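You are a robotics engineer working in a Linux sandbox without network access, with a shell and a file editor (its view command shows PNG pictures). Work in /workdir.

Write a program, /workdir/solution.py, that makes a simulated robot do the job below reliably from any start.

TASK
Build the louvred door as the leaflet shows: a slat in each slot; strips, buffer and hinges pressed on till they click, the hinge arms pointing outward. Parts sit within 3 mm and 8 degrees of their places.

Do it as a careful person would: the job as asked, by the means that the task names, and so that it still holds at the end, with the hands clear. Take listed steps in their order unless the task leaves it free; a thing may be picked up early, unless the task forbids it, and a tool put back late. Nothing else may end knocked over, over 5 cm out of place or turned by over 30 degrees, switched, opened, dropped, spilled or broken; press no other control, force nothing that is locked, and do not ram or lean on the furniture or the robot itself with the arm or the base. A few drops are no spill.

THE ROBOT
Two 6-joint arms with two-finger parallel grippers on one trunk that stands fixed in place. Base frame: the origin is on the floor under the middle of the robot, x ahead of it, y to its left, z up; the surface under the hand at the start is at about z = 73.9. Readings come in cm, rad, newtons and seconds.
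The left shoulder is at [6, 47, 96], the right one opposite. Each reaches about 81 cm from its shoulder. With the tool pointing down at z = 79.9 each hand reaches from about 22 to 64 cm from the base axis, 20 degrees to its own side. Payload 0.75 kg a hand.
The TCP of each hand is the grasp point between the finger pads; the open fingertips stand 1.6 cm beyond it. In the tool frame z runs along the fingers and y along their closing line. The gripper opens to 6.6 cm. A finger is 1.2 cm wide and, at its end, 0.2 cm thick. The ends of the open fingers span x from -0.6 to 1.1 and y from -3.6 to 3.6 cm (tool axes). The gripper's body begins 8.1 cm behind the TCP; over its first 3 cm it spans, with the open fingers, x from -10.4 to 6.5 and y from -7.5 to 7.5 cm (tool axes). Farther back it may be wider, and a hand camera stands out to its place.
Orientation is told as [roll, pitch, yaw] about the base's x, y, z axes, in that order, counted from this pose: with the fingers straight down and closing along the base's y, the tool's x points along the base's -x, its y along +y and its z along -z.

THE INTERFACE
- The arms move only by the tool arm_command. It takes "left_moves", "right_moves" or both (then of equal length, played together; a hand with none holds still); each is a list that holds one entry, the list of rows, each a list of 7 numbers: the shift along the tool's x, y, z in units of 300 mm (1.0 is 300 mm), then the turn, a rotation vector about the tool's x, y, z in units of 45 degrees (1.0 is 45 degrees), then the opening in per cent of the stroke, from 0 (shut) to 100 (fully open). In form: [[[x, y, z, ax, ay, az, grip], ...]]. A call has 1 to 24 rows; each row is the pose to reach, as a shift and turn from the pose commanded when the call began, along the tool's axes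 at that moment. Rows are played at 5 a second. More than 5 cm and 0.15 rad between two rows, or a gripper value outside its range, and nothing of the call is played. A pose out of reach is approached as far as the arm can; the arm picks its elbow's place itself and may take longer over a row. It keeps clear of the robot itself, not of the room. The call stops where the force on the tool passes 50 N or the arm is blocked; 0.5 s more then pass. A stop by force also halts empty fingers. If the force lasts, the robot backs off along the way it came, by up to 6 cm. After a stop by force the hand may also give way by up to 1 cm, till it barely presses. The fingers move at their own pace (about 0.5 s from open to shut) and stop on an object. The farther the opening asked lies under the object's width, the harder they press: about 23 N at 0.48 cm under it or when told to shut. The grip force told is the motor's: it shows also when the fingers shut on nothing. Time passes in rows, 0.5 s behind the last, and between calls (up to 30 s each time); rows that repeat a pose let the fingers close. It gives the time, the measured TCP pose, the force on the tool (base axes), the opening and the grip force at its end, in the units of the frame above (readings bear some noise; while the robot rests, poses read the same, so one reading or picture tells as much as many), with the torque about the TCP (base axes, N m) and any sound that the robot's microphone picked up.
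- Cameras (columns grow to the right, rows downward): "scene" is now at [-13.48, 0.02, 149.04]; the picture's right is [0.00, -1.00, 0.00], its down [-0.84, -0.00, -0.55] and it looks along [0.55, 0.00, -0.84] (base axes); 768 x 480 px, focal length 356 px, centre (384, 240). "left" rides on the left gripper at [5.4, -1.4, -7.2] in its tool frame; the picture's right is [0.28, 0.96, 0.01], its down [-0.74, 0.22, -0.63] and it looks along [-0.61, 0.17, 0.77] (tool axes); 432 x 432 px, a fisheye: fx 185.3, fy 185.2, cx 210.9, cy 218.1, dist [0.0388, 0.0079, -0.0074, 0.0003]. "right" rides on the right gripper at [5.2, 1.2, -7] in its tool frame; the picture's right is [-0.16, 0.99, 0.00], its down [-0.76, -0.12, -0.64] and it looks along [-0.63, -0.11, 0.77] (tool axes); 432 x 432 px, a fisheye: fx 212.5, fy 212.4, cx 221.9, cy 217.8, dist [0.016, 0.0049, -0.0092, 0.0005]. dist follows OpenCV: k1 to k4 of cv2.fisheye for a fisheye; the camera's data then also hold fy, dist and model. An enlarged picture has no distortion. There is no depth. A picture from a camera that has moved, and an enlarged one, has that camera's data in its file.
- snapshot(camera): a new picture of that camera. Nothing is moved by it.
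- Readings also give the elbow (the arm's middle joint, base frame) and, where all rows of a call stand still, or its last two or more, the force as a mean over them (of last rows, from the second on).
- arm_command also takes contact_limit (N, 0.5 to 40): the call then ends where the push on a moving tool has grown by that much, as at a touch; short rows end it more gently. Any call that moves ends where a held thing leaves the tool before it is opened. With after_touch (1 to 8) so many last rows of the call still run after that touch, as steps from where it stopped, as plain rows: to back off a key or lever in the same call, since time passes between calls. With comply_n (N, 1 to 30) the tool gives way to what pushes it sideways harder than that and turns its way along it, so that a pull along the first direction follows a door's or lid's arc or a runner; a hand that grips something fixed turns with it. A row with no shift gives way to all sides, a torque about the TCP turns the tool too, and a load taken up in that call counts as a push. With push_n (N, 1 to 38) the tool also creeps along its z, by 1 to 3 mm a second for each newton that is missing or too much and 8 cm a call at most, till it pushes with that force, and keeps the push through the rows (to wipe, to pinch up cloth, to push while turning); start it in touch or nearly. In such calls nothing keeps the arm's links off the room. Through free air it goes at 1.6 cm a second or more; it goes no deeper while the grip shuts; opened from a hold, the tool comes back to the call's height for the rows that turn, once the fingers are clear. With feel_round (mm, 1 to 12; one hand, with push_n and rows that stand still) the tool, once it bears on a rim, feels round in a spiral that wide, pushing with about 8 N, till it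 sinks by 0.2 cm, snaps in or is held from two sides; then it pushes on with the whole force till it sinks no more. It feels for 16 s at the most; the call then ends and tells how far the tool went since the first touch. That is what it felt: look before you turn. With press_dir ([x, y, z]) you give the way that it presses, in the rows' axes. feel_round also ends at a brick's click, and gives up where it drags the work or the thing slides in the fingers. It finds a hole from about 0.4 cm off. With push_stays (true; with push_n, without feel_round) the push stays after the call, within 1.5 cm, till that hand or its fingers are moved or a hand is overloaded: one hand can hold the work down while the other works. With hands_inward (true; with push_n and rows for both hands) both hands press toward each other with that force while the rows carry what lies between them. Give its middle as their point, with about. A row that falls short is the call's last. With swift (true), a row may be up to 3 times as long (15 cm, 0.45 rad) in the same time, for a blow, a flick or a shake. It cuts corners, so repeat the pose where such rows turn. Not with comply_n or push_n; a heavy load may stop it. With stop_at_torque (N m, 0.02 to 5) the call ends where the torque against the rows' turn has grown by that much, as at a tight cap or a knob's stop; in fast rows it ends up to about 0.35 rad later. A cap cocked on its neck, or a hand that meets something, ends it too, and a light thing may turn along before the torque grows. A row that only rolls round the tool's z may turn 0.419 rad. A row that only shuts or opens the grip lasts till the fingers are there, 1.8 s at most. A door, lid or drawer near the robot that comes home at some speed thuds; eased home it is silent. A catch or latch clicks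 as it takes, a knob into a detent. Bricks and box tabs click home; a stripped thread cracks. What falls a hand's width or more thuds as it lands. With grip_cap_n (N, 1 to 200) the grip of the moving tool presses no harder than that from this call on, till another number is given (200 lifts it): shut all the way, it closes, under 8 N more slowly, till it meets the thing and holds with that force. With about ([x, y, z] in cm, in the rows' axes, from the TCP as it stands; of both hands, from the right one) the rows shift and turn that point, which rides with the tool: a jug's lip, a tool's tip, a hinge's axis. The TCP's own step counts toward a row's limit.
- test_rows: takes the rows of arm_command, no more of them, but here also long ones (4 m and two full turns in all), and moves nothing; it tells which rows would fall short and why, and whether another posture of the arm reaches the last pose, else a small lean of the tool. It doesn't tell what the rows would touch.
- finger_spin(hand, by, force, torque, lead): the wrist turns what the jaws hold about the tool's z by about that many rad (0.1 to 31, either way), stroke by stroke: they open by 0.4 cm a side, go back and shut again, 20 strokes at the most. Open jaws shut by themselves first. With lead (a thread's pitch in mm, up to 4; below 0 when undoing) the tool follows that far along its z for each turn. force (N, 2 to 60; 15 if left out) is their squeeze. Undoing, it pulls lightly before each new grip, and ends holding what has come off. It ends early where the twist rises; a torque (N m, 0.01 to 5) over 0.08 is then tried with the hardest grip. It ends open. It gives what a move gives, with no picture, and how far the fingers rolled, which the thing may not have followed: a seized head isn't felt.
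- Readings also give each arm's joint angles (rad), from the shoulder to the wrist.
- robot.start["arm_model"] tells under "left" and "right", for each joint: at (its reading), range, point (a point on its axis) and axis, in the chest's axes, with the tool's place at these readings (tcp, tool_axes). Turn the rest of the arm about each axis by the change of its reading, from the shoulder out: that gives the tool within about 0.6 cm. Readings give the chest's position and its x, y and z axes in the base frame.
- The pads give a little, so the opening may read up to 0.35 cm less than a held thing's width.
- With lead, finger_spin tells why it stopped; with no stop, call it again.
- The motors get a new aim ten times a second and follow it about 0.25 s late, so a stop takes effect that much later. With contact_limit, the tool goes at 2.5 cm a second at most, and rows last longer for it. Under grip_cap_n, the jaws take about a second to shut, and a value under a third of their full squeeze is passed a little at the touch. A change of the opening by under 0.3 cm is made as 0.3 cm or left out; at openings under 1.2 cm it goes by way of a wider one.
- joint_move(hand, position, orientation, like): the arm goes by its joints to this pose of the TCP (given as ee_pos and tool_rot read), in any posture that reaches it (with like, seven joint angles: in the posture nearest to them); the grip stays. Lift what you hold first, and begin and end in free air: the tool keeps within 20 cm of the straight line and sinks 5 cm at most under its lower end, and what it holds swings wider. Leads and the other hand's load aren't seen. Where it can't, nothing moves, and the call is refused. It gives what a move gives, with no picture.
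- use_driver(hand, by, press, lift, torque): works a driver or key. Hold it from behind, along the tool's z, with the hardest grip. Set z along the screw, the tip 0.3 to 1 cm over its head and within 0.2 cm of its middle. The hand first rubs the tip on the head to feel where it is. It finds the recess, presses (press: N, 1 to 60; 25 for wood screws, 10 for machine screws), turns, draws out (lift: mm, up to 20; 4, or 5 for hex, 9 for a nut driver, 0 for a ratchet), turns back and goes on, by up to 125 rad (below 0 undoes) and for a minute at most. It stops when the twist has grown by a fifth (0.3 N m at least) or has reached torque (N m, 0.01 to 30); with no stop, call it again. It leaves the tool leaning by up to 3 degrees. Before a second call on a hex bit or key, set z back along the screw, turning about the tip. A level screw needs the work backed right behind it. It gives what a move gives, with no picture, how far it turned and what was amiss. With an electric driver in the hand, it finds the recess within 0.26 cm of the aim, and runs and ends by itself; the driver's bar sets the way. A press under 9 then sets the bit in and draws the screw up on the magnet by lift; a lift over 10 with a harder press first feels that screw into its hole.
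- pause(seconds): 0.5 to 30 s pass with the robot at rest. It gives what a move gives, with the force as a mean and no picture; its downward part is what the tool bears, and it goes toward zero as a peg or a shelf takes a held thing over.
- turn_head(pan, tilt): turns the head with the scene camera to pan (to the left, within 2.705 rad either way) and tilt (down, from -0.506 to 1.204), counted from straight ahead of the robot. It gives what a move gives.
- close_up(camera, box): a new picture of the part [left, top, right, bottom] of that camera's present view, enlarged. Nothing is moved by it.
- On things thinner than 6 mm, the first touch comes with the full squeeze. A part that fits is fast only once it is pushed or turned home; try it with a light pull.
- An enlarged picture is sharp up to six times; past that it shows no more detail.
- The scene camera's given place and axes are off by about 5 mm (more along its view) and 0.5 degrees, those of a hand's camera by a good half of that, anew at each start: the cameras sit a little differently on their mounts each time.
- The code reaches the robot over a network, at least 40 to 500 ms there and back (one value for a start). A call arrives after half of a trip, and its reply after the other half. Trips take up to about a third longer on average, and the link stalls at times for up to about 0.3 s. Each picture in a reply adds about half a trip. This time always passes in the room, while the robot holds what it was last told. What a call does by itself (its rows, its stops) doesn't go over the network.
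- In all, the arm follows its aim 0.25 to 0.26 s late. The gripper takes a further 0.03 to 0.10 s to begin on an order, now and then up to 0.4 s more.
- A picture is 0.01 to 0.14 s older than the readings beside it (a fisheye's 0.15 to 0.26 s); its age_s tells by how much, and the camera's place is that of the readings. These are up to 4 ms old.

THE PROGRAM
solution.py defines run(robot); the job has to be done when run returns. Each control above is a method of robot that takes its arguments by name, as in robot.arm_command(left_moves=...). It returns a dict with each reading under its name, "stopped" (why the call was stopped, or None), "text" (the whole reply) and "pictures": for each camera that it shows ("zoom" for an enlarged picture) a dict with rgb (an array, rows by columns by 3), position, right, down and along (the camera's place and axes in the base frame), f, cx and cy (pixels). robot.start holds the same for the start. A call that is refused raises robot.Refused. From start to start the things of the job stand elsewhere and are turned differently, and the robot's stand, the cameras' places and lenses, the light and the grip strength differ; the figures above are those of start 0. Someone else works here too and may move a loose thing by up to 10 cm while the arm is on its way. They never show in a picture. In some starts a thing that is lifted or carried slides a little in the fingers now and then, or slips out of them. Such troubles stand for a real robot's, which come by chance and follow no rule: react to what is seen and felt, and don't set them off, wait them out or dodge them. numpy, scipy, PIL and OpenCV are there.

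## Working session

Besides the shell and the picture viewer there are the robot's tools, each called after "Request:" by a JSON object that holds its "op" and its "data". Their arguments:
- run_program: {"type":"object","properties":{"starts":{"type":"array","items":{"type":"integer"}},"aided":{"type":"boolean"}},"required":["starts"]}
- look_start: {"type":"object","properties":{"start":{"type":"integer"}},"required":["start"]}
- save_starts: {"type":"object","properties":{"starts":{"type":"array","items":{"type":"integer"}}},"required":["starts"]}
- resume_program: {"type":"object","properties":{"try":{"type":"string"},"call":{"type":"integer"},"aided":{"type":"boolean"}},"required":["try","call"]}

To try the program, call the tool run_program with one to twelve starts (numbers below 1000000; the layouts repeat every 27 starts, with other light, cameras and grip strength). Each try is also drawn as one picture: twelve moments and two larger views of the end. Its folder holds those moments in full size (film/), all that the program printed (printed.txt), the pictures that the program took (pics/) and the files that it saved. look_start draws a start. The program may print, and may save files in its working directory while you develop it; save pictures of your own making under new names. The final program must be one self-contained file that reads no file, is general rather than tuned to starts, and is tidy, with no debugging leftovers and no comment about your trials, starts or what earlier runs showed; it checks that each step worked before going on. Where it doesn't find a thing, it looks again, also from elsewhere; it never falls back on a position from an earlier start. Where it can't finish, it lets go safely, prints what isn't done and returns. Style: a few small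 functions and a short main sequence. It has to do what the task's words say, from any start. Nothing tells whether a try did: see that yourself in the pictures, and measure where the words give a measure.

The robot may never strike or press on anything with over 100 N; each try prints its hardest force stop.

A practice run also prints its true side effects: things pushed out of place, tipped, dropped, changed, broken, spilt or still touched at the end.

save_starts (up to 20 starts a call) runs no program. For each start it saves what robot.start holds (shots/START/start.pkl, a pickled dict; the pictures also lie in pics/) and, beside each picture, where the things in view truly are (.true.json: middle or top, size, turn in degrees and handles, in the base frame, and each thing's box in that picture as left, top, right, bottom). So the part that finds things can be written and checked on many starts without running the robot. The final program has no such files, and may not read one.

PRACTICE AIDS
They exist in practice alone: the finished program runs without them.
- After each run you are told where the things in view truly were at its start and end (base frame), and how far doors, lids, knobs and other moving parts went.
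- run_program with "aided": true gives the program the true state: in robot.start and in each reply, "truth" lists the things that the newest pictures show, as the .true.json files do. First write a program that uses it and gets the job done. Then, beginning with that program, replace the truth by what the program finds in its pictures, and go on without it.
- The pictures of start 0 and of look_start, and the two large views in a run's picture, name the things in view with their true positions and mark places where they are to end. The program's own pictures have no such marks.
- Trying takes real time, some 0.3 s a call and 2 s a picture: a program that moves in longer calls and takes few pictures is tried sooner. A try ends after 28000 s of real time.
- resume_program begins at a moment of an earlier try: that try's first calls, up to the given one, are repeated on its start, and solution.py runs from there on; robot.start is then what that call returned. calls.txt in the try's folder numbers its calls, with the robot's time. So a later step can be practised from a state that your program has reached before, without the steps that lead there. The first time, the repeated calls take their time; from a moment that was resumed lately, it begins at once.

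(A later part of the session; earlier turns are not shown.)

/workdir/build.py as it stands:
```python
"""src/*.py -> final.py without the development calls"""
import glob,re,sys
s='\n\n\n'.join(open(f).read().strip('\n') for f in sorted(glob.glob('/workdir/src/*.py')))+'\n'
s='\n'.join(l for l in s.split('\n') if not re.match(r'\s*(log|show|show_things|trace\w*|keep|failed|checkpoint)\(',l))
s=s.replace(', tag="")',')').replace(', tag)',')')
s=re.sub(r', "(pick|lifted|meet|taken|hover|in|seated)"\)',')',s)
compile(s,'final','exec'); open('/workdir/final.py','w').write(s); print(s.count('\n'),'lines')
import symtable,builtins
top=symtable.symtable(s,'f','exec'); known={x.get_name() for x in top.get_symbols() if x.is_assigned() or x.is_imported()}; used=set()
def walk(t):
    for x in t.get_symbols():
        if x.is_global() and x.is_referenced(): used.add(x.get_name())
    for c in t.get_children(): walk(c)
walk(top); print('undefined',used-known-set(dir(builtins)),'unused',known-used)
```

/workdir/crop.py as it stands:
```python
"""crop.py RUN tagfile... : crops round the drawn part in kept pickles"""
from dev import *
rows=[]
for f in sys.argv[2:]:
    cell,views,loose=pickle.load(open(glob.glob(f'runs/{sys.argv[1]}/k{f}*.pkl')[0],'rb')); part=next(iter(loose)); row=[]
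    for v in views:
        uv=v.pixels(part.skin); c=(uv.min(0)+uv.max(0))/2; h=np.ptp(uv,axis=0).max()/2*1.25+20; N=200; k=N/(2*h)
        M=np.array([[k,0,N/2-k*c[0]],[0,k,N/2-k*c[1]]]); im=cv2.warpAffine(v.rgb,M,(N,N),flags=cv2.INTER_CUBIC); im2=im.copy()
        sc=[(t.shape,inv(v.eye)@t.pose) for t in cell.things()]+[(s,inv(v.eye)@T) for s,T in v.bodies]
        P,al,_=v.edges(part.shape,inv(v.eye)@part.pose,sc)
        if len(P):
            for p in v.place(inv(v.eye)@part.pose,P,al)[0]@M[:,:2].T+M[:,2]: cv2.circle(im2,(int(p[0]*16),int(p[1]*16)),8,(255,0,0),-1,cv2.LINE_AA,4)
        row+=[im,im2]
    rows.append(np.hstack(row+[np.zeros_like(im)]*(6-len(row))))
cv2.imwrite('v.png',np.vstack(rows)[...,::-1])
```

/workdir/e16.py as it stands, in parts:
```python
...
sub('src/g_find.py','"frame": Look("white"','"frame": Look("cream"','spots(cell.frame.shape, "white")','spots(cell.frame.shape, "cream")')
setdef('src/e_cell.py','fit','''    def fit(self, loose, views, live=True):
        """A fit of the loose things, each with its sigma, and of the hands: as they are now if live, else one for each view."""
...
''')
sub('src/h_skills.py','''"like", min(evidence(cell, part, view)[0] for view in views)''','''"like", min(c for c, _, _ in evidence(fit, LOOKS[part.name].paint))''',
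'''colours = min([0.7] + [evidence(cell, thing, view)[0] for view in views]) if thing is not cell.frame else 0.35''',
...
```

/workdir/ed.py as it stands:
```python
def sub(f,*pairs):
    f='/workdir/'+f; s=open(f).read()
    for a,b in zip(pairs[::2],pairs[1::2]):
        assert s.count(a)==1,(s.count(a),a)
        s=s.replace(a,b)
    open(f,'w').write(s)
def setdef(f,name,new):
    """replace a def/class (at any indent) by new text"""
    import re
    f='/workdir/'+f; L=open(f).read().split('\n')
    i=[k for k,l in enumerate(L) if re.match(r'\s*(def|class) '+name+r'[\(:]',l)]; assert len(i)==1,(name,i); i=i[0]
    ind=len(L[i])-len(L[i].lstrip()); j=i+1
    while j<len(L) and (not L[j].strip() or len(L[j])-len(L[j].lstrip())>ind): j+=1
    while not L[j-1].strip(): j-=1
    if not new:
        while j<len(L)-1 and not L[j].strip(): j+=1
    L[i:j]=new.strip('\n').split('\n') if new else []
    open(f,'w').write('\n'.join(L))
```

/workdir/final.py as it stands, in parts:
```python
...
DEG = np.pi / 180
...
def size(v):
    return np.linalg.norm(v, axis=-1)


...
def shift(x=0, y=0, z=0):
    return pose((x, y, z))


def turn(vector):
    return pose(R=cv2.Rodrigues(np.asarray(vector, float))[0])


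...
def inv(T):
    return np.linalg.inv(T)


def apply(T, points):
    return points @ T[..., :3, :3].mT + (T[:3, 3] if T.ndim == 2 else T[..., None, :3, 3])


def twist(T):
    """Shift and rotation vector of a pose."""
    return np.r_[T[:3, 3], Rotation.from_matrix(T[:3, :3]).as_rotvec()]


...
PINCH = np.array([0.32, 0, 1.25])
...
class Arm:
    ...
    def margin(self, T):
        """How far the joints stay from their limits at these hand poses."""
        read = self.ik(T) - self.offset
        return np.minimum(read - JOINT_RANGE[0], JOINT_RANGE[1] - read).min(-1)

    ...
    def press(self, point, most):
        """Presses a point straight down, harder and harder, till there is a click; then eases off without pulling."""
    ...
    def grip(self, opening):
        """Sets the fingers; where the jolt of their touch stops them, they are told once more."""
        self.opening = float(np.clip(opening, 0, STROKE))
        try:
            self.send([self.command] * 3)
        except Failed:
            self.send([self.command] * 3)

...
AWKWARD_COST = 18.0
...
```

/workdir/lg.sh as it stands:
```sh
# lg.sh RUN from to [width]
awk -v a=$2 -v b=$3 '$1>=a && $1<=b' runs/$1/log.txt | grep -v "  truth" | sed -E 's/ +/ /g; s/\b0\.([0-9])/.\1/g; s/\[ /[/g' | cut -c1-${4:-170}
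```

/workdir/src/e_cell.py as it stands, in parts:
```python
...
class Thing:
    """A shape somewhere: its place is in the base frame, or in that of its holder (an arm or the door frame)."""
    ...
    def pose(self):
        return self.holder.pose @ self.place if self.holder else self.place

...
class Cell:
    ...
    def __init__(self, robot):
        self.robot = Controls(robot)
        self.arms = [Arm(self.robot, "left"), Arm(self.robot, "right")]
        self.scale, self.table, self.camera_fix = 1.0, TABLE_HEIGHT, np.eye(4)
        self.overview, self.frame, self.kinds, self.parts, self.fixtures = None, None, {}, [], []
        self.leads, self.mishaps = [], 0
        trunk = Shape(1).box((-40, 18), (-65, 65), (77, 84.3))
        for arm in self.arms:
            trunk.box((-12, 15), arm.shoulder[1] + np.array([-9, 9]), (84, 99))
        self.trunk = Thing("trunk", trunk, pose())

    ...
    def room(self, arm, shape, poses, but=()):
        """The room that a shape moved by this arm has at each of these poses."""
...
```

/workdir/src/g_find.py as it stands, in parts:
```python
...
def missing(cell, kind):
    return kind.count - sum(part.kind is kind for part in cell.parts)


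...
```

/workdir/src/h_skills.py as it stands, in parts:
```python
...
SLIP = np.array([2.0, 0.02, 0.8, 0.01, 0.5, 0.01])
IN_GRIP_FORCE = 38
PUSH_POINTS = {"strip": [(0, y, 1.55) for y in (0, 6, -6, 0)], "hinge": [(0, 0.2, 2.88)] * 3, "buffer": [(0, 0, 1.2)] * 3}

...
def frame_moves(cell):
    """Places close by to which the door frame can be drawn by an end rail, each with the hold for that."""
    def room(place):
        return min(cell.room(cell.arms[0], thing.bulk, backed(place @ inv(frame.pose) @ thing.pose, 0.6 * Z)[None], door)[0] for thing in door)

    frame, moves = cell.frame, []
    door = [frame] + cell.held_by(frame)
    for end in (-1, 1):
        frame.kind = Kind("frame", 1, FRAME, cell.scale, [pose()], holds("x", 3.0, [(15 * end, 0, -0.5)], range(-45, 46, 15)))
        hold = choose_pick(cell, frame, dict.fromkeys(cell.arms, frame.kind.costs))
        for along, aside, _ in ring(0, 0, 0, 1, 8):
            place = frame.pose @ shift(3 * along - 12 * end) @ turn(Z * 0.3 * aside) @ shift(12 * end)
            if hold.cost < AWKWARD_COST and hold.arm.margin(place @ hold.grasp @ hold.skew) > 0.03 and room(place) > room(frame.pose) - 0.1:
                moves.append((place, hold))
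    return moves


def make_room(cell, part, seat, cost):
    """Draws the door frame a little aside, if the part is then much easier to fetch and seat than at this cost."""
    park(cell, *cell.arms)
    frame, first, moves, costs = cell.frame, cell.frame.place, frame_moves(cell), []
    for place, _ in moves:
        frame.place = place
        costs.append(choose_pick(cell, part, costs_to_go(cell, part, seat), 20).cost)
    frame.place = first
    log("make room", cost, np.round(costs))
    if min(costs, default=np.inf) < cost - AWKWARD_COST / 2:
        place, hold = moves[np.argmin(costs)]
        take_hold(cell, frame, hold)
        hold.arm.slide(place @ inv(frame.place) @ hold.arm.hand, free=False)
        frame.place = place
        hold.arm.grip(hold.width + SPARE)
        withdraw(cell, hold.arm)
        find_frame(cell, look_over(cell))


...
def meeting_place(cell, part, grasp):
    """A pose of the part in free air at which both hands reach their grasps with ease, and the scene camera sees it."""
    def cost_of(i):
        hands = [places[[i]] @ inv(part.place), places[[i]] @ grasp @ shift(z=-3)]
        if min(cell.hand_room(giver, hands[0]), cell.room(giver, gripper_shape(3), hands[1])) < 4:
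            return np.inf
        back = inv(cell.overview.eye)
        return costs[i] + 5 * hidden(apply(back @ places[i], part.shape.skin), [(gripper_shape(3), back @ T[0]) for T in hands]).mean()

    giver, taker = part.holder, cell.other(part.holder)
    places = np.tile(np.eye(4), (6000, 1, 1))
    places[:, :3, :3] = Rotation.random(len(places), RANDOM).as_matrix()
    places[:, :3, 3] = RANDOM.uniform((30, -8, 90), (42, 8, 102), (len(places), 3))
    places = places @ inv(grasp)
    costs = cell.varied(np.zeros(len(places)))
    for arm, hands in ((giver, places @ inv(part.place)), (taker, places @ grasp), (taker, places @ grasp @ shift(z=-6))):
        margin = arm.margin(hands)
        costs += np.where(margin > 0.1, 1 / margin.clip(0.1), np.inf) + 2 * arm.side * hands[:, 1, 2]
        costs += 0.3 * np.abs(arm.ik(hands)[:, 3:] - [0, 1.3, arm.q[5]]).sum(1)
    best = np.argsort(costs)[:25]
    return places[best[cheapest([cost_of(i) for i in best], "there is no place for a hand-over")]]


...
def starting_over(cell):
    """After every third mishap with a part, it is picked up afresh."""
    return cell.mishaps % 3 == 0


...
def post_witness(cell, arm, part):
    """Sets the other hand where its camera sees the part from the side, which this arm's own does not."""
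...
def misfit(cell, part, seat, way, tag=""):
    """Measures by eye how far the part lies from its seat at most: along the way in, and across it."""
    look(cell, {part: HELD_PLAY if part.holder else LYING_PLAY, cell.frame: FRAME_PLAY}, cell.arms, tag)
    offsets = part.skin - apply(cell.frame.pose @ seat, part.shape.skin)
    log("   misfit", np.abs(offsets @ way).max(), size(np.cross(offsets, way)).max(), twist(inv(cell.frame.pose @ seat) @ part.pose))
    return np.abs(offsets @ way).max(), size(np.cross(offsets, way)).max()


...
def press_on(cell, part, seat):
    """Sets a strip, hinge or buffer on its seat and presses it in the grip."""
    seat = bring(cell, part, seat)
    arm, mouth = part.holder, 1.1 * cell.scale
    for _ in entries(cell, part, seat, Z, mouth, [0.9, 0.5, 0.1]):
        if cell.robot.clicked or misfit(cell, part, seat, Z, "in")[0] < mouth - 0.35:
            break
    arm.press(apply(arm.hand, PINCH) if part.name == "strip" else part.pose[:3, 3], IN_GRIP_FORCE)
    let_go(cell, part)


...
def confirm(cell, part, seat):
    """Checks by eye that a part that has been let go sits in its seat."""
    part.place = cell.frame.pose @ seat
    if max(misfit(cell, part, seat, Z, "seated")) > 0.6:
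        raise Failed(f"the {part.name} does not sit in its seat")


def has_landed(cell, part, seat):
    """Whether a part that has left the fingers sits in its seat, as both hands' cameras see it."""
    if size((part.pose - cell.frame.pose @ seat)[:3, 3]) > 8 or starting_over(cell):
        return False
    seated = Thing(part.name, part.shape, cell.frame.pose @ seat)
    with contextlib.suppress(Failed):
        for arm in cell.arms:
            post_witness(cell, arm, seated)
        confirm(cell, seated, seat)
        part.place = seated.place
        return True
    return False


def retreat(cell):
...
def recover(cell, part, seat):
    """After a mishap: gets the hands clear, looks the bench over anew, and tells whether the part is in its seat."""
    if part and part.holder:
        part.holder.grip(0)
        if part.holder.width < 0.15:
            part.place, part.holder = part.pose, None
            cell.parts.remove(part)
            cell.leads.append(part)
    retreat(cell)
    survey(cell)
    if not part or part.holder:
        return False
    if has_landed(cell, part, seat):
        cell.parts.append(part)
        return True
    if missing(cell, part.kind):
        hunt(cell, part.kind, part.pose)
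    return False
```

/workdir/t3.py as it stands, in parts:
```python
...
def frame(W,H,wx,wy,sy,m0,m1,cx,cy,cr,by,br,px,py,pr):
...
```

```bash
cd /workdir && sh lg.sh 033_start96 904 968 150 | grep -v "find\ [rbh][auo]"; echo; sh lg.sh 033_start93 529 562 210;  echo; sh lg.sh 033_start93 643 668 210; cat src/f_plan.py
```

```text
 904 frame [.33, .36, .37, .5, .66, .69] .97 [41.931 4.147 76.366 -0. -0. -2.711]
 904 find [] 0 []
 904 find hinge 4 ['*68', '35', '34', '32', '32', '30', '30'] [42.9 -43.6 74.2]
 912 find hinge 1 ['*51', '49', '45', '37'] [53.7 -1.5 78.3]
 921 find hinge 1 ['*73', '73', '47', '46'] [55.3 -.7 76.6]
 921 pick left w1.5 at [0. 0. 2.1] z[0. .7 -.7] x[-0. .7 .7] 7.03 0 [0. 0. 0.]
 928 look pick [.62] 83/152 114/163 w56 like .96 [-.01 .01 .02 0. .01 .01]
 932 err 0 [-.033 -.065 .076 .003 -0. .001] 1.16
 933 closed 1.44 1.5
 937 look lifted [.68] 88/134 98/137 w64 like .93 [.08 -.03 -.22 -.01 -0. -.01]
 937 bring 1.58 9.88 0
 938 witness 143 4.8
 942 err 2.76 [.514 -.012 -.138 -0. .015 .01 ] 1.09
 947 look hover [.68] 94/132 139/195 91/147 w62 | 77/93 123/135 67/86 w77 like .62 [-.02 -.01 .08 .01 .01 .01] [-.05 .02 .01 -0. 0. 0. ]
 947 misfit 3.09 .43 [-.091 .387 2.998 .016 .033 -.001]
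 949 err 1.76 [-.357 .041 .057 -.003 -.011 .002] 1.08
 954 look hover [.71] 99/133 139/189 94/143 w66 | 91/106 94/101 69/87 w73 like .87 [-.01 -0. .04 .01 .01 .01] [.01 .01 .01 0. 0. -0. ]
 954 misfit 1.49 .24 [.003 -.227 1.471 -.002 .009 -.004]
 955 err 1.31 [.036 .035 -.051 -.001 .003 .001] 1.07
 956 rel .9 [-.13 .124 1.119 .004 -.004 .003] [-9.2 6.8 6. ]
 957 rel .5 [-.068 .065 .586 .002 -.004 -.001] [-.2 -1.1 3.4]
 958 rel .1 [-.085 .093 .301 .001 -.005 0. ] [-12.8 10.1 7.2]
 963 look in [.69] 94/131 118/168 95/143 w66 | 86/99 73/79 65/77 w75 like .88 [-.01 .01 .05 .01 -0. 0. ] [.07 -.03 .02 0. 0. -0. ]
 963 misfit .23 .07 [-.029 .001 .214 -.001 -.009 .004]
 963 press 7.6 17.55 False [0. 0. 0.]
 964 press 15.96 22.02 False [.076 -.015 -.086]
 965 TEXT ['heard: snap'] ['heard']
 965 press 22.8 26.15 True [-.012 .009 -.459]
 966 eased [.8, -.8, 10.0] [.079 -.045 -.412]
 968 ===== hinge 11

 529 find strip 1 ['*71', '67', '67', '48'] [51.3 -23.2 74.3]
 529 pick right w1.5 at [0. -2.7 1.2] z[0. .7 -.7] x[-0. -.7 -.7] 6.58 0 [0. 0. 0.]
 535 look pick [.77] 93/124 195/250 w74 like .65 [-.02 -.01 .05 -.01 -0. 0. ]
 539 err 0 [.059 -.103 .026 .003 .001 -.001] 2.04
 540 closed 1.39 1.5
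 541 TEXT ['stopped in row 8 (right hand): the held thing left the tool; the commanded pose is now the measured one'] []
 541 FAILED the right arm stopped: stopped in row 8 (right hand): the held thing left the tool; the commanded pose is now the measured one
 552 frame [.42, .46, .54, .69, .7, .86] 1.06 [48.307 3.953 77.765 .002 -0. 3.115]
 552 find racked slat 0 ['7', '6', '6']
 552 find strip 4 ['*72', '*65', '50', '45', '43', '37', '37'] [51. -23.4 74.1] [70.7 -20.1 74.1]
 552 find hinge 4 ['*76', '*65', '44', '40', '38', '37', '36'] [35.3 -31.9 75.9] [44.8 -44. 75.8]
 552 find buffer 3 ['*71', '50', '44', '25', '24', '23'] [55. -16. 75.]
 552 find holder 1 ['*76', '68', '59', '59'] [52.3 -33.6 75. ]
 560 find strip 1 ['*73', '73', '73', '58'] [51. -23.3 74.2]
 560 pick right w1.5 at [0. 2.7 1.2] z[0. -.5 -.9] x[-0. -.9 .5] 7.14 0 [0. 0. 0.]

 643 find strip 1 ['*67', '67', '67', '58'] [70.6 -20. 74.3]
 643 pick right w1.5 at [0. -8.5 1.2] z[0. .5 -.9] x[-0. -.9 -.5] 15.96 11 [.255 .088 -.111]
 649 look pick [.79] 142/218 269/301 w65 like .71 [0. -.02 0. 0. -0. 0. ]
 653 err 0 [-.057 .016 -.129 .001 .002 -.003] .71
 654 closed 1.72 1.5
 655 TEXT ['stopped in row 3 (right hand): the force on the tool passed its limit at 50 N (the readings are from after the stop); the commanded pose is now the measured one'] []
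 655 FAILED the right arm stopped: stopped in row 3 (right hand): the force on the tool passed its limit at 50 N (the readings are from after the stop); the commanded pose is now the measured one
 665 frame [.37, .39, .43, .5, .68, .8] 1.06 [48.402 3.914 77.732 0. 0. 3.114]
 665 find racked slat 0 ['6', '5']
 665 find hinge 4 ['*75', '*64', '42', '39', '39', '38', '38'] [35.3 -31.9 75.9] [45.2 -44.3 75.3]
 665 find buffer 3 ['*72', '36', '34', '34', '26', '26'] [55. -16. 75.]
 665 find holder 1 ['*77', '68', '60', '57'] [52.3 -33.6 75. ]
 665 bring 4.09 5.95 4
 665 swap w1.5 at [0. -2.7 1.2] z[0. .7 -.7] x[-0. -.7 -.7]
# ---------------------------------------------------------------- grasps and their choice

HAND_OVER_COST = 3.0
AWKWARD_COST = 18.0
LAY_DOWN_COST = 28.0
SPARE = 1.4
Pick = collections.namedtuple("Pick", "cost arm grasp width skew")


class Kind:
    """A kind of part. Its grasps are tool poses in the part's frame, by [symmetry, grasp]."""

    def __init__(self, name, count, shape, scale, symmetries, holds):
        self.name, self.count, self.shape, self.symmetries = name, count, shape.scaled(scale), np.array(symmetries)
        found = []
        for (point, R, width, cost), flip in itertools.product(holds, (90, -90)[:1 + (len(symmetries) == 1)]):
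            grasp = pose(np.multiply(point, scale)) @ R @ turn(Z * flip * DEG) @ TOOL_DOWN @ pose(-PINCH)
            if gap(self.shape, gripper_shape(round(width * scale + 1, 1)), grasp) > 0.3:
                found.append((grasp, round(width * scale, 1), cost))
        grasps, self.widths, self.costs = map(np.array, zip(*found))
        self.grasps = self.symmetries[:, None] @ grasps

    def for_grasps(self, function):
        """function(grasps, their width) for all grasps."""
        values = np.zeros(self.grasps.shape[:2])
        for width in np.unique(self.widths):
            values[:, self.widths == width] = function(self.grasps[:, self.widths == width], width)
        return values

    def swap_costs(self, held, held_width):
        """What it costs to take the part by each grasp from a hand that holds it so; each hand is open in its turn."""
        def room(grasps, width):
            least = np.full(grasps.shape[:2], np.inf)
            for widths in ((held_width, width), (held_width, width + SPARE), (held_width + SPARE, width)):
                if (free := least > 0.35).any():
                    giver, taker = (gripper_shape(round(w, 1)) for w in widths)
                    least[free] = np.minimum(least[free], gap(giver, taker, inv(held) @ grasps[free]))
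            return least

        rooms = self.for_grasps(room)
        return np.where(rooms > 0.35, HAND_OVER_COST + 1.3 / rooms.clip(0.35), np.inf)

    def swaps(self):
        return np.array([self.swap_costs(*held).min(0) for held in zip(self.grasps[0], self.widths)])


def holds(across, width, points, pitches, cost=0.0):
    """Pinches across one of a part's axes, pitched about it; off the middle or leaning, they cost more."""
    R = {"x": pose(), "y": turn(Z * np.pi / 2), "z": turn(-Y * np.pi / 2)}[across]
    return [(p, R @ turn(X * a * DEG), width, cost + p[1] ** 2 / 20 + 0.8 * np.sin(a * DEG) ** 2)
            for p in points for a in pitches]


def kinds_of_kit(scale):
    leans, all_round = (-52, -45, -30, -15, 0, 15, 30, 45, 52), range(-165, 181, 15)
    halves = [turn(axis * np.pi) for axis in (0 * Z, Z, X, Y)]
    slat = (holds("x", 0.6, [(0, y, 0.8) for y in (-5, -2.5, 0, 2.5, 5)], leans)
            + holds("z", 3.2, [(0.2, y, 0) for y in (-2.5, 0, 2.5)], leans[2:-2], 1.0))
    strip = [hold for lean in leans + (180,) for hold in holds(
        "x", 1.45, [(0, y, 1.05 + 0.15 * abs(np.sin(lean * DEG))) for y in (-11, -8, -5, -2.5, 0, 2.5, 5, 8, 11)], [lean])]
    hinge = (holds("x", 1.56, [(0, y, 2.2) for y in (0, 1.3, 2.6, 3.9)], all_round)
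             + holds("x", 2.56, [(0, 0, -0.7)], (-150, 150, 180), 0.5)
             + holds("y", 2.56, [(0, 0, -0.6)], (-150, 150, 180), 0.5)
             + holds("y", 5.4, [(0, 1.95, 2.2)], leans, 1.5))
    buffer = (holds("x", 1.6, [(0, 0, 0.75)], all_round) + holds("x", 1.0, [(0, 0, -0.8)], all_round, 0.5)
              + holds("z", 2.9, [(0.1, 0, 0.35)], (0,), 1.5))
    return {"slat": Kind("slat", 8, SLAT, scale, halves, slat),
            "strip": Kind("strip", 2, STRIP, scale, halves[:2], strip),
            "hinge": Kind("hinge", 2, HINGE, scale, halves[:1], hinge),
            "buffer": Kind("buffer", 1, BUFFER, scale, [turn(Z * a * DEG) for a in all_round], buffer)}


def seats(scale):
    """The places of the parts in the frame, in the leaflet's order."""
    def at(x, y, z=0):
        return pose(np.array([x, y, z]) * scale)

    return ([("slat", at(10.5 - SLOT_PITCH * k, 0, -1.5) @ turn(Y * SLOT_LEAN)) for k in range(8)]
            + [("strip", at(0, y) @ turn(Z * np.pi / 2)) for y in (-7.8, 7.8)]
            + [("hinge", at(x, 10.3)) for x in (-10.5, 10.5)] + [("buffer", at(0, -10.3))])


def backed(T, way):
    """Poses moved by a vector, or each by its own."""
    T = T.copy()
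    T[..., :3, 3] += way
    return T


def reach_costs(cell, arm, hands, way, width, but):
    """What it costs to bring the hand to each pose from the side that way points to. To graze something costs much."""
    margin = np.minimum(arm.margin(hands), arm.margin(backed(hands, 4 * way)))
    room = np.full(margin.shape, -np.inf)
    room[margin > 0.03] = cell.room(arm, gripper_shape(round(width, 1)), hands[margin > 0.03], but)
    tight = 0.3 / room.clip(0.05) + (room < 0.05) * (AWKWARD_COST - 50 * room.clip(-1))
    stretch = (1.1 - arm.ik(hands)[..., 2]).clip(0)
    return np.where(room > -0.25, 0.15 / margin.clip(0.03) + tight + 4 * stretch ** 2, np.inf)


def press_costs(cell, arm, hands, width, part):
    """The same for a press, which needs room for a command far below the hand."""
    costs = reach_costs(cell, arm, hands, Z, width, [part])
    fine = np.isfinite(costs)
    if fine.any():
        aims = np.array([q + 42 * arm.strain(q, T[:3, 3]) - arm.offset for q, T in zip(arm.ik(hands[fine]), hands[fine])])
        room = gap(cell.trunk.bulk, gripper_shape(2), np.array([arm.fk(q) for q in aims]))
        costs[fine] += 12 * ((room < -0.2) | np.any(aims != aims.clip(*JOINT_RANGE), 1))
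    return costs


def seat_costs(cell, arm, part, seat, grasps, width):
    """A slat is let go before it is home, and is held by its faces for that, so that no finger is under it."""
    if part.kind.name != "slat":
        return press_costs(cell, arm, cell.frame.pose @ seat @ shift(z=0.15) @ grasps, width + 0.3, part)
    goal = cell.frame.pose @ seat @ shift(z=1.0)
    return reach_costs(cell, arm, goal @ grasps, goal[:3, 2], width + 0.3, [part]) + (np.inf if width > 1 else 0)


def pick_costs(cell, arm, part, skew):
    def costs(grasps, width):
        hands = part.pose @ grasps @ skew
        return reach_costs(cell, arm, hands, Z, min(width + SPARE, STROKE), [part]) + 6 * hands[..., 2, 1] ** 2

    return part.kind.for_grasps(costs)


def choose_pick(cell, part, to_go, tries=60):
    """The best way to pick a part up; where it is hard to get at, the hand is skewed against the grasp."""
    skews, costs, later = [], [], np.array([[cell.varied(to_go[arm])] for arm in cell.arms])
    for attempt in range(tries):
        angles = RANDOM.uniform(-1, 1, 3) * [0.4, 0.15, 0.4] * min(1, 4 * attempt / tries)
        skews.append(pose(PINCH) @ turn(angles) @ pose(-PINCH))
        costs.append([pick_costs(cell, arm, part, skews[-1]) for arm in cell.arms] + later + 12 * size(angles[::2]))
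        if np.min(costs) <= later.min() + 12 + attempt / 6:
            break
    attempt, side, symmetry, index = np.unravel_index(np.argmin(costs), np.shape(costs))
    log("pick", cell.arms[side].name, gname(part.kind, index), np.min(costs), attempt, twist(skews[attempt])[3:])
    return Pick(np.min(costs), cell.arms[side], part.kind.grasps[symmetry, index], part.kind.widths[index], skews[attempt])


def costs_to_go(cell, part, seat):
    """For each arm and grasp, what it costs from there to seat the part; it may be handed over or laid down on the way."""
    kind = part.kind
    direct = {arm: kind.for_grasps(functools.partial(seat_costs, cell, arm, part, seat)).min(0) + 2 * kind.costs
              for arm in cell.arms}
    costs = direct
    for _ in range(3):
        costs = {arm: np.minimum(direct[arm], kind.costs + (kind.swaps + costs[cell.other(arm)]).min(1))
                 for arm in cell.arms}
    return {arm: np.minimum(costs[arm], fresh_start(costs) + kind.costs) for arm in cell.arms}


def fresh_start(to_go):
    """What it costs to lay a part down and to seat it from there."""
    return LAY_DOWN_COST + min(costs.min() for costs in to_go.values())


def cheapest(costs, complaint):
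    """The index of the least cost."""
    if not np.isfinite(costs).any():
        raise Failed(complaint)
    return np.unravel_index(np.argmin(costs), np.shape(costs))

grep: warning: stray \ before white space
```

```bash
cd /workdir && sed -n '652,658p' runs/033_start93/calls.txt | cut -c1-260; sh lg.sh 033_start93 665 912 150 | grep -v "find [rbh][auo]\|look hover\|err " | head -90; python - <<'E'
import cv2
a=cv2.imread('/workdir/runs/033_start93/f0649_pick.jpg'); cv2.imwrite('/workdir/v.png',cv2.resize(a,None,fx=.5,fy=.5))
E
```

```text
652 989.5 s arm_command
653 990.8 s arm_command
654 992.3 s arm_command
655 993.5 s arm_command
656 994.8 s arm_command
657 996.9 s arm_command
658 1001.1 s arm_command
 665 frame [.37, .39, .43, .5, .68, .8] 1.06 [48.402 3.914 77.732 0. 0. 3.114]
 665 find hinge 4 ['*75', '*64', '42', '39', '39', '38', '38'] [35.3 -31.9 75.9] [45.2 -44.3 75.3]
 665 bring 4.09 5.95 4
 665 swap w1.5 at [0. -2.7 1.2] z[0. .7 -.7] x[-0. -.7 -.7]
 673 look meet [.53, .53] 85/105 74/126 130/309 w33 like .7 [.13 .11 .05 .02 -.07 -.03]
 677 closed 1.54 1.5
 684 look taken [.5, .55] 41/72 182/286 145/306 w48 like .39 [-0. .04 .11 .07 -.01 -.06]
 685 bring 2.72 5.17 -1
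 687 witness 96 5.32
 696 misfit 3.02 .34 [-.215 -.041 2.9 .006 .017 .008]
 703 misfit 1.78 .26 [.235 -.106 1.73 -.002 -.029 0. ]
 706 rel .9 [.065 -.053 1.242 -0. .003 .002] [-8.4 17.1 1.9]
 707 rel .5 [-.133 .003 1.363 -.001 .008 .002] [-6.8 13.4 3.6]
 712 look in [.68, .68] 36/68 187/275 52/62 w56 | 55/64 249/300 192/215 w82 like .34 [.17 -.04 -.05 .04 0. -.04] [-0. -0. 0. 0. 0. -0.]
 712 misfit 1.38 .19 [-.169 -.034 1.36 -0. .024 .001]
 719 misfit 3.8 .32 [-.293 .092 3.738 -.004 -.001 -.001]
 726 misfit 2.09 .16 [-.072 -.041 2.038 -.003 -.003 -.005]
 729 rel .9 [-.117 -.012 1.213 -.003 .008 .001] [-10.2 19.9 1.6]
 730 rel .5 [-.111 .001 1.085 -.002 .007 0. ] [-11.1 20.5 3.7]
 735 look in [.69] 41/70 194/276 45/63 w61 | 55/64 250/295 194/215 w83 like .35 [-.02 -.02 .08 .04 0. -.04] [0. .01 -0. 0. -0. 0. ]
 735 misfit 1.08 .11 [-.056 -.082 1.04 -.001 .02 -.001]
 742 misfit 3.89 .25 [-.198 .077 3.748 -.008 .001 .002]
 749 misfit 1.27 .38 [.303 .077 1.194 .004 -.007 -.004]
 754 rel .9 [-.107 -.184 1.683 -.009 .007 .006] [0. 2. 3.7]
 759 look in [.66] 41/69 177/278 58/73 w60 | 55/67 251/302 190/217 w81 like .36 [.01 -.04 -.02 .02 -0. -.02] [-0. 0. -0. -0. 0. 0.]
 759 misfit 1.9 .3 [-.149 -.152 1.728 -.01 -.009 .007]
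 766 misfit 2.87 .18 [.009 .157 2.818 .002 .013 -.005]
 773 misfit 2.47 .32 [-.211 -.217 2.357 -.006 .009 .001]
 777 rel .9 [-.143 -.12 1.422 -.003 .011 .004] [-9.8 23. 3.4]
 782 look in [.72] 47/70 197/278 56/68 w68 | 56/64 244/294 189/213 w82 like .17 [.01 -.02 .03 .02 0. -.03] [0. 0. 0. 0. -0. 0.]
 782 misfit 1.44 .25 [-.112 -.137 1.407 -.002 .006 .006]
 789 misfit 3.15 .15 [-.011 .095 3.053 .004 -.045 .003]
 796 misfit 2.09 .08 [-.005 -.042 2.048 -.002 -.009 -.003]
 801 rel .9 [-.096 -.107 1.006 -.002 .006 -.001] [.1 -2.6 3.9]
 802 rel .5 [-.095 -.121 1.02 -.003 .007 -0. ] [-2.5 .9 8.3]
 807 look in [.77] 50/70 211/279 57/63 w71 | 55/61 244/293 179/200 w82 like .21 [.01 -.02 .01 -.01 0. 0. ] [0. -0. 0. 0. 0. 0.]
 807 misfit 1.07 .17 [-.092 -.121 1.034 -.002 -.004 .001]
 808 FAILED the strip does not go in
 821 frame [.4, .49, .67, .68, .79, .8] 1.06 [48.406 3.918 77.732 0. 0. 3.114]
 821 find hinge 4 ['*75', '*64', '38', '37', '33', '32', '30'] [35.3 -31.9 75.9] [45.2 -44.3 75.3]
 821 bring 1.92 5.1 8
 821 swap w1.5 at [0. 2.7 1.2] z[0. -.3 -1. ] x[-0. -1. .3]
 829 look meet [.62, .62] 50/73 131/208 172/284 w60 like .42 [.04 .03 -.07 -0. 0. -.01]
 833 closed 1.39 1.5
 840 look taken [.69] 96/133 120/144 196/315 w62 like .57 [.02 .02 -.06 .02 0. .01]
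 842 bring 1.23 6.41 -1
 845 witness 47 3.76
 853 misfit 3.02 .2 [-.076 -.102 2.979 -.001 -.025 -.004]
 860 misfit 1.8 .08 [.023 -.071 1.79 .001 .006 .001]
 865 rel .9 [-.069 -.076 1.1 .003 .004 .005] [-9.9 -12.8 1. ]
 866 rel .5 [-.02 -.116 .752 0. .001 .004] [-7.5 -9.7 2.6]
 867 rel .1 [-.143 .001 .572 .004 .007 -.001] [-7.1 -8.1 3.7]
 872 look in [.71] 212/306 135/184 65/92 w68 | 230/276 60/71 220/240 w83 like .56 [-0. .02 0. 0. -0. 0. ] [-.01 -0. .01 -0. -0. 0. ]
 872 misfit .55 .08 [-.04 .041 .492 .003 .009 -.002]
 872 press 7.6 11.66 False [0. 0. 0.]
 873 press 15.96 14.53 False [-.021 -.08 -.281]
 874 TEXT ['heard: snap'] ['heard']
 874 press 22.8 21.05 True [-.016 -.09 -.425]
 875 eased [-5.9, -6.0, 9.8] [.012 -.093 -.404]
 877 ===== hinge 10
 887 find hinge 1 ['*73', '73', '73', '73'] [35.2 -31.8 76.1]
 887 pick right w5.7 at [0. 2.1 2.3] z[-.5 0. -.9] x[-.9 -0. .5] 7.58 0 [0. 0. 0.]
 892 look pick [.76] 147/177 124/178 w69 like .96 [.14 -.07 -.14 0. -.01 0. ]
 896 FAILED something is in the right hand's way
 905 frame [.36, .39, .44, .64, .72] 1.06 [48.419 3.92 77.732 0. 0. 3.114]
 905 find hinge 4 ['*70', '*66', '58', '43', '36', '35', '35'] [34.8 -30.7 75.8] [44.8 -44. 75.8]
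 912 find hinge 1 ['*72', '72', '72', '72'] [34.7 -30.7 75.9]
 912 pick right w1.7 at [0. 0. 2.3] z[0. 0. -1.] x[-0. -1. -0.] 10.92 0 [0. 0. 0.]
```

View /workdir/v.png

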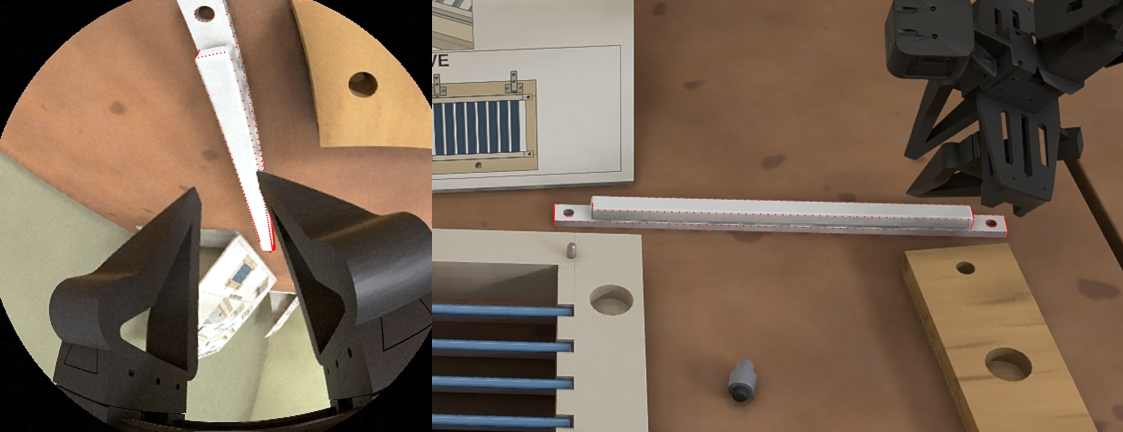

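```bash
cd /workdir && cat > e19.py <<'E'
from ed import *
sub('src/h_skills.py','''            place = frame.pose @ shift(3 * along - 12 * end) @ turn(Z * 0.3 * aside) @ shift(12 * end)
            if hold.cost < AWKWARD_COST and hold.arm.margin(place @ hold.grasp @ hold.skew) > 0.03 and room(place) > room(frame.pose) - 0.1:
                moves.append((place, hold))
''','''            step = shift(3 * along - 12 * end) @ turn(Z * 0.3 * aside) @ shift(12 * end)
            place, in_all = frame.pose @ step, twist(cell.drawn @ step)
            if size(in_all[:3]) > 4.1 or abs(in_all[5]) > 20 * DEG or hold.cost > AWKWARD_COST:
                continue
            if hold.arm.margin(place @ hold.grasp @ hold.skew) > 0.03 and room(place) > room(frame.pose) - 0.1:
                moves.append((place, hold))
''','''        frame.place = place
        hold.arm.grip(''','''        frame.place, cell.drawn = place, cell.drawn @ inv(first) @ place
        hold.arm.grip(''',
'''"""Places close by to which the door frame can be drawn by an end rail, each with the hold for that."""''',
'''"""Places close to its own to which the door frame can be drawn by an end rail, each with the hold for that."""''',
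'''    arm.press(apply(arm.hand, PINCH) if part.name == "strip" else part.pose[:3, 3], IN_GRIP_FORCE)
''','''    seated = part.pose
    arm.press(apply(arm.hand, PINCH) if part.name == "strip" else seated[:3, 3], IN_GRIP_FORCE)
    part.place = inv(arm.hand) @ seated
''','''    if max(misfit(cell, part, seat, Z, "seated")) > 0.6:
        raise''','''    if max(misfit(cell, part, seat, Z, "seated")) > SEAT_SLACK:
        raise''','IN_GRIP_FORCE = 38\n','SEAT_SLACK = 0.6\nIN_GRIP_FORCE = 38\n',
'''    if has_landed(cell, part, seat):
        cell.parts.append(part)
        return True
    if missing(cell, part.kind):
''','''    if has_landed(cell, part, seat):
        return True
    if part not in cell.parts and missing(cell, part.kind):
''')
setdef('src/h_skills.py','has_landed','''def has_landed(cell, part, seat):
    """Looks at the seat with both hands' cameras for a part that has left the fingers; tells whether it sits right."""
    if size((part.pose - cell.frame.pose @ seat)[:3, 3]) > 8 or starting_over(cell):
        return False
    seated = Thing(part.name, part.shape, cell.frame.pose @ seat)
    with contextlib.suppress(Failed):
        for arm in cell.arms:
            post_witness(cell, arm, seated)
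        off = max(misfit(cell, seated, seat, Z, "seated"))
        part.place = seated.place
        cell.parts.append(part)
        return off <= SEAT_SLACK
    return False
''')
sub('src/e_cell.py','self.leads, self.mishaps = [], 0','self.leads, self.mishaps, self.drawn = [], 0, np.eye(4)')
sub('src/h_skills.py','RANDOM.uniform((30, -8, 90), (42, 8, 102)','RANDOM.uniform((33, -8, 90), (45, 8, 102)')
E
python e19.py; python build.py
for r in "84 1071 1092" "41 573 580" "98 773 780" "62 545 577" "87 909 920"; do set -- $r; echo "== $1"; sh lg.sh 033_start$1 $2 $3 170; done
```

```text
1925 lines
undefined set() unused {'run'}
== 84
1071 find buffer 1 ['*75', '75', '75', '74'] [36.1 -15.1 75.7]
1071 pick right w1.5 at [-0. -0. .7] z[.2 -.8 -.5] x[-.1 .5 -.9] 12.16 33 [.177 -.105 -.38 ]
1076 look pick [.79] 53/66 6/7 w77 like .6 [.04 -.01 -.08 0. 0. .01]
1080 err 0 [.185 .079 .131 -.004 -.001 .006] 2.07
1081 closed 1.62 1.5
1085 look lifted [.35, .37] 33/87 0/0 w41 like .51 [-.02 .04 .09 -0. .02 -0. ]
1088 err .1 [-.077 -.104 -.083 -.001 -.003 -.007] 2.07
1090 FAILED the buffer is not where it should be
== 41
 573 find strip 1 ['*68', '67', '66', '55'] [41.2 -18.9 74.2]
 573 pick right w1.5 at [0. 0. 1.2] z[0. -.3 -1. ] x[-0. -1. .3] 1.64 0 [0. 0. 0.]
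 579 look pick [.3] 86/242 22/122 w18 like .0 [0. -.05 -0. 0. -0. 0. ]
 579 FAILED the strip is not where it should be
== 98
 773 find strip 1 ['*78', '77', '77', '77'] [39.7 -22.3 73.6]
 773 pick right w1.4 at [0. 0. 1.1] z[0. -.7 -.7] x[-0. -.7 .7] 3.3 0 [0. 0. 0.]
 779 look pick [.29] 92/290 25/120 w25 like .0 [.04 -.91 .07 .02 -.01 -0. ]
 779 FAILED the strip is not where it should be
== 62
 547 err 5.13 [-.078 .225 .424 .007 -.005 .003] .76
 552 look hover [.85] 76/95 87/104 77/82 w79 | 161/185 418/472 223/235 w86 like .62 [-.02 -0. -0. -.01 -0. -0. ] [0. 0. -0. -0. 0. 0.]
 552 misfit 4.75 .22 [-.211 .059 4.716 .004 -.001 .001]
 554 err 4.13 [-.03 -.062 -.051 -.002 .005 .001] .82
 559 look hover [.84] 76/96 84/105 79/83 w78 | 153/180 406/471 239/252 w84 like .71 [0. -0. .01 -0. -0. -0. ] [-.01 -0. .01 -0. 0. 0. ]
 559 misfit 4.14 .05 [.023 -.031 4.109 -.004 .003 -.001]
 560 err 3.68 [.037 .018 .001 -.004 .005 -.001] .85
 561 rel 3.13 [.171 -.149 3.484 -0. .001 .003] [9.7 -15.6 -4.9]
 562 rel 2.68 [.043 .061 2.645 .002 -.006 -.003] [13.7 -21.4 -7.2]
 563 rel 2.23 [.051 -.072 2.052 .004 -.006 0. ] [12.6 -20.8 -6.3]
 568 look in [.83] 72/91 46/64 72/74 w72 | 137/162 429/473 258/272 w83 like .35 [.03 0. .01 -0. 0. -0. ] [0. 0. -.01 0. -0. -0. ]
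 568 misfit 2.18 .07 [.002 -.064 2.171 .001 -.006 .001]
 568 depth [.7 1. 1.3 1.6]
 576 look seated [.84] 80/82 14/42 75/77 w41 | 207/235 455/508 264/275 w87 like .58 [-0. -.05 -.03 0. 0. 0. ] [0. 0. 0. 0. -0. -0.]
 576 FAILED the slat is not where it should be
== 87
 909 find hinge 1 ['*69', '68', '68', '67'] [74.5 -27.9 76. ]
 909 pick right w1.7 at [0. 2.8 2.3] z[0. -.3 -1. ] x[-0. -1. .3] 13.97 7 [.186 -.013 -.149]
 915 look pick [.76] 146/191 0/0 w70 like .51 [-.01 -.21 -.06 -0. -.01 -0. ]
 919 FAILED something is in the right hand's way
```

```bash
cd /workdir && sh lg.sh 033_start41 597 597; sh lg.sh 033_start98 797 797; sh lg.sh 033_start87 936 950; python crop.py 033_start84 1085 && cp v.png a.png && python crop.py 033_start62 0576 && python -c "
import cv2,numpy as np
cv2.imwrite('v.png',np.vstack([cv2.imread('a.png'),cv2.imread('v.png')]))"
```

```text
 597 find strip 1 ['*79', '78', '75', '66'] [49.4 -23.7 74.8]
 597 pick right w1.5 at [0. 0. 1.2] z[0. -.5 -.9] x[-0. -.9 .5] 2.17 0 [0. 0. 0.]
 797 find strip 1 ['*75', '75', '73', '62'] [48.3 -24.5 73.5]
 797 pick right w1.4 at [0. -2.4 1.1] z[0. .7 -.7] x[-0. -.7 -.7] 4.06 0 [0. 0. 0.]
 936 find hinge 1 ['*66', '65', '65', '50'] [74.8 -29. 75.9]
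 936 pick right w1.7 at [0. 0. 2.3] z[0. -0. -1.] x[-0. 1. -0.] 3.09 0 [0. 0. 0.]
 941 look pick [.77] 142/172 135/185 w73 like .86 [-.05 -0. -.02 0. 0. -0. ]
 945 err 0 [.132 .114 -.015 -.001 .007 -.003] 1.0
 946 closed 1.61 1.7
 950 look lifted [.69] 109/161 92/128 w68 like .94 [-.12 0. -.03 .03 -.01 -.02]
 950 bring .67 8.34 0
```

View /workdir/v.png

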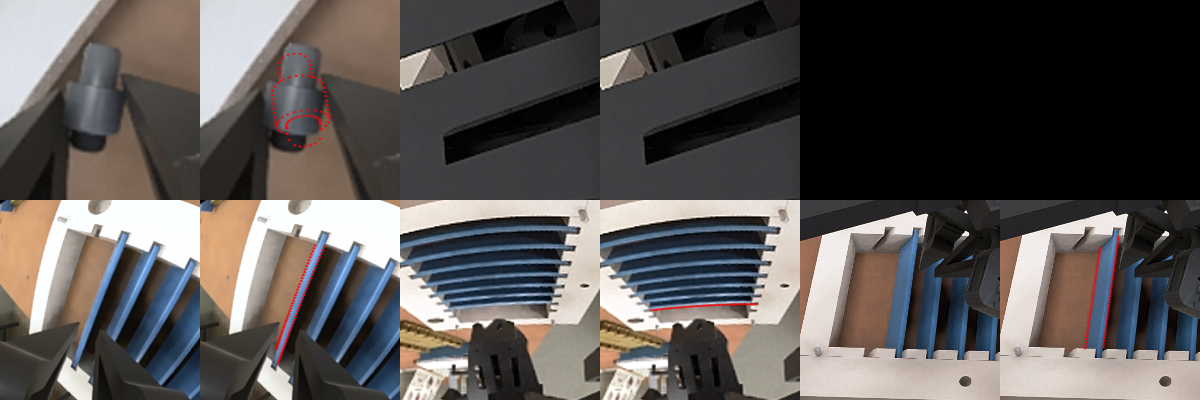

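```bash
cd /workdir && cat src/a_geom.py; cat sol_dev.py; cp sol_dev.py solution.py; rm -rf bak/src_034; cp -r src bak/src_034; df -h /workdir | tail -1; du -sh runs
```

```text
"""Builds the louvred door: slats, cover strips, hinges, buffer, in the leaflet's order.

Lengths are in cm, poses are 4x4 matrices in the base frame. Things are found by fitting
edge models to the pictures, and every grasp and insertion is aimed by such a fit.
"""
import collections
import contextlib
import functools
import itertools
import re

import cv2
import numpy as np
from scipy import ndimage
from scipy.linalg import block_diag
from scipy.spatial import ConvexHull
from scipy.spatial.transform import Rotation

X, Y, Z = np.eye(3)
DEG = np.pi / 180
RANDOM = np.random.default_rng(0)


class Failed(Exception):
    """A step did not work."""


class Short(Failed):
    """The robot has kept an arm from a pose."""


class Lost(Exception):
    """There is no way to go on."""


# ---------------------------------------------------------------- poses

def unit(v):
    return v / (np.linalg.norm(v, axis=-1, keepdims=True) + 1e-12)


def size(v):
    return np.linalg.norm(v, axis=-1)


def pose(p=(0, 0, 0), R=np.eye(3)):
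    T = np.eye(4)
    T[:3, :3], T[:3, 3] = R, p
    return T


def shift(x=0, y=0, z=0):
    return pose((x, y, z))


def turn(vector):
    return pose(R=cv2.Rodrigues(np.asarray(vector, float))[0])


def scaling(k):
    return np.diag([k, k, k, 1.0])


def inv(T):
    return np.linalg.inv(T)


def apply(T, points):
    return points @ T[..., :3, :3].mT + (T[:3, 3] if T.ndim == 2 else T[..., None, :3, 3])


def twist(T):
    """Shift and rotation vector of a pose."""
    return np.r_[T[:3, 3], Rotation.from_matrix(T[:3, :3]).as_rotvec()]


def untwist(v):
    return pose(v[:3]) @ turn(v[3:])


def scatter(sigma, count):
    """Random steps, from small ones up to about sigma."""
    twists = RANDOM.normal(0, sigma, (count, 6)) * RANDOM.uniform(0.1, 1, (count, 1))
    steps = np.tile(np.eye(4), (count, 1, 1))
    steps[:, :3, :3], steps[:, :3, 3] = Rotation.from_rotvec(twists[:, 3:]).as_matrix(), twists[:, :3]
    return steps

import sys; sys.path.insert(0,'/workdir')
import dev
def run(robot): dev.dev_run(robot)
/dev/vda        252G   18G   64G  23% /
16G	runs
```

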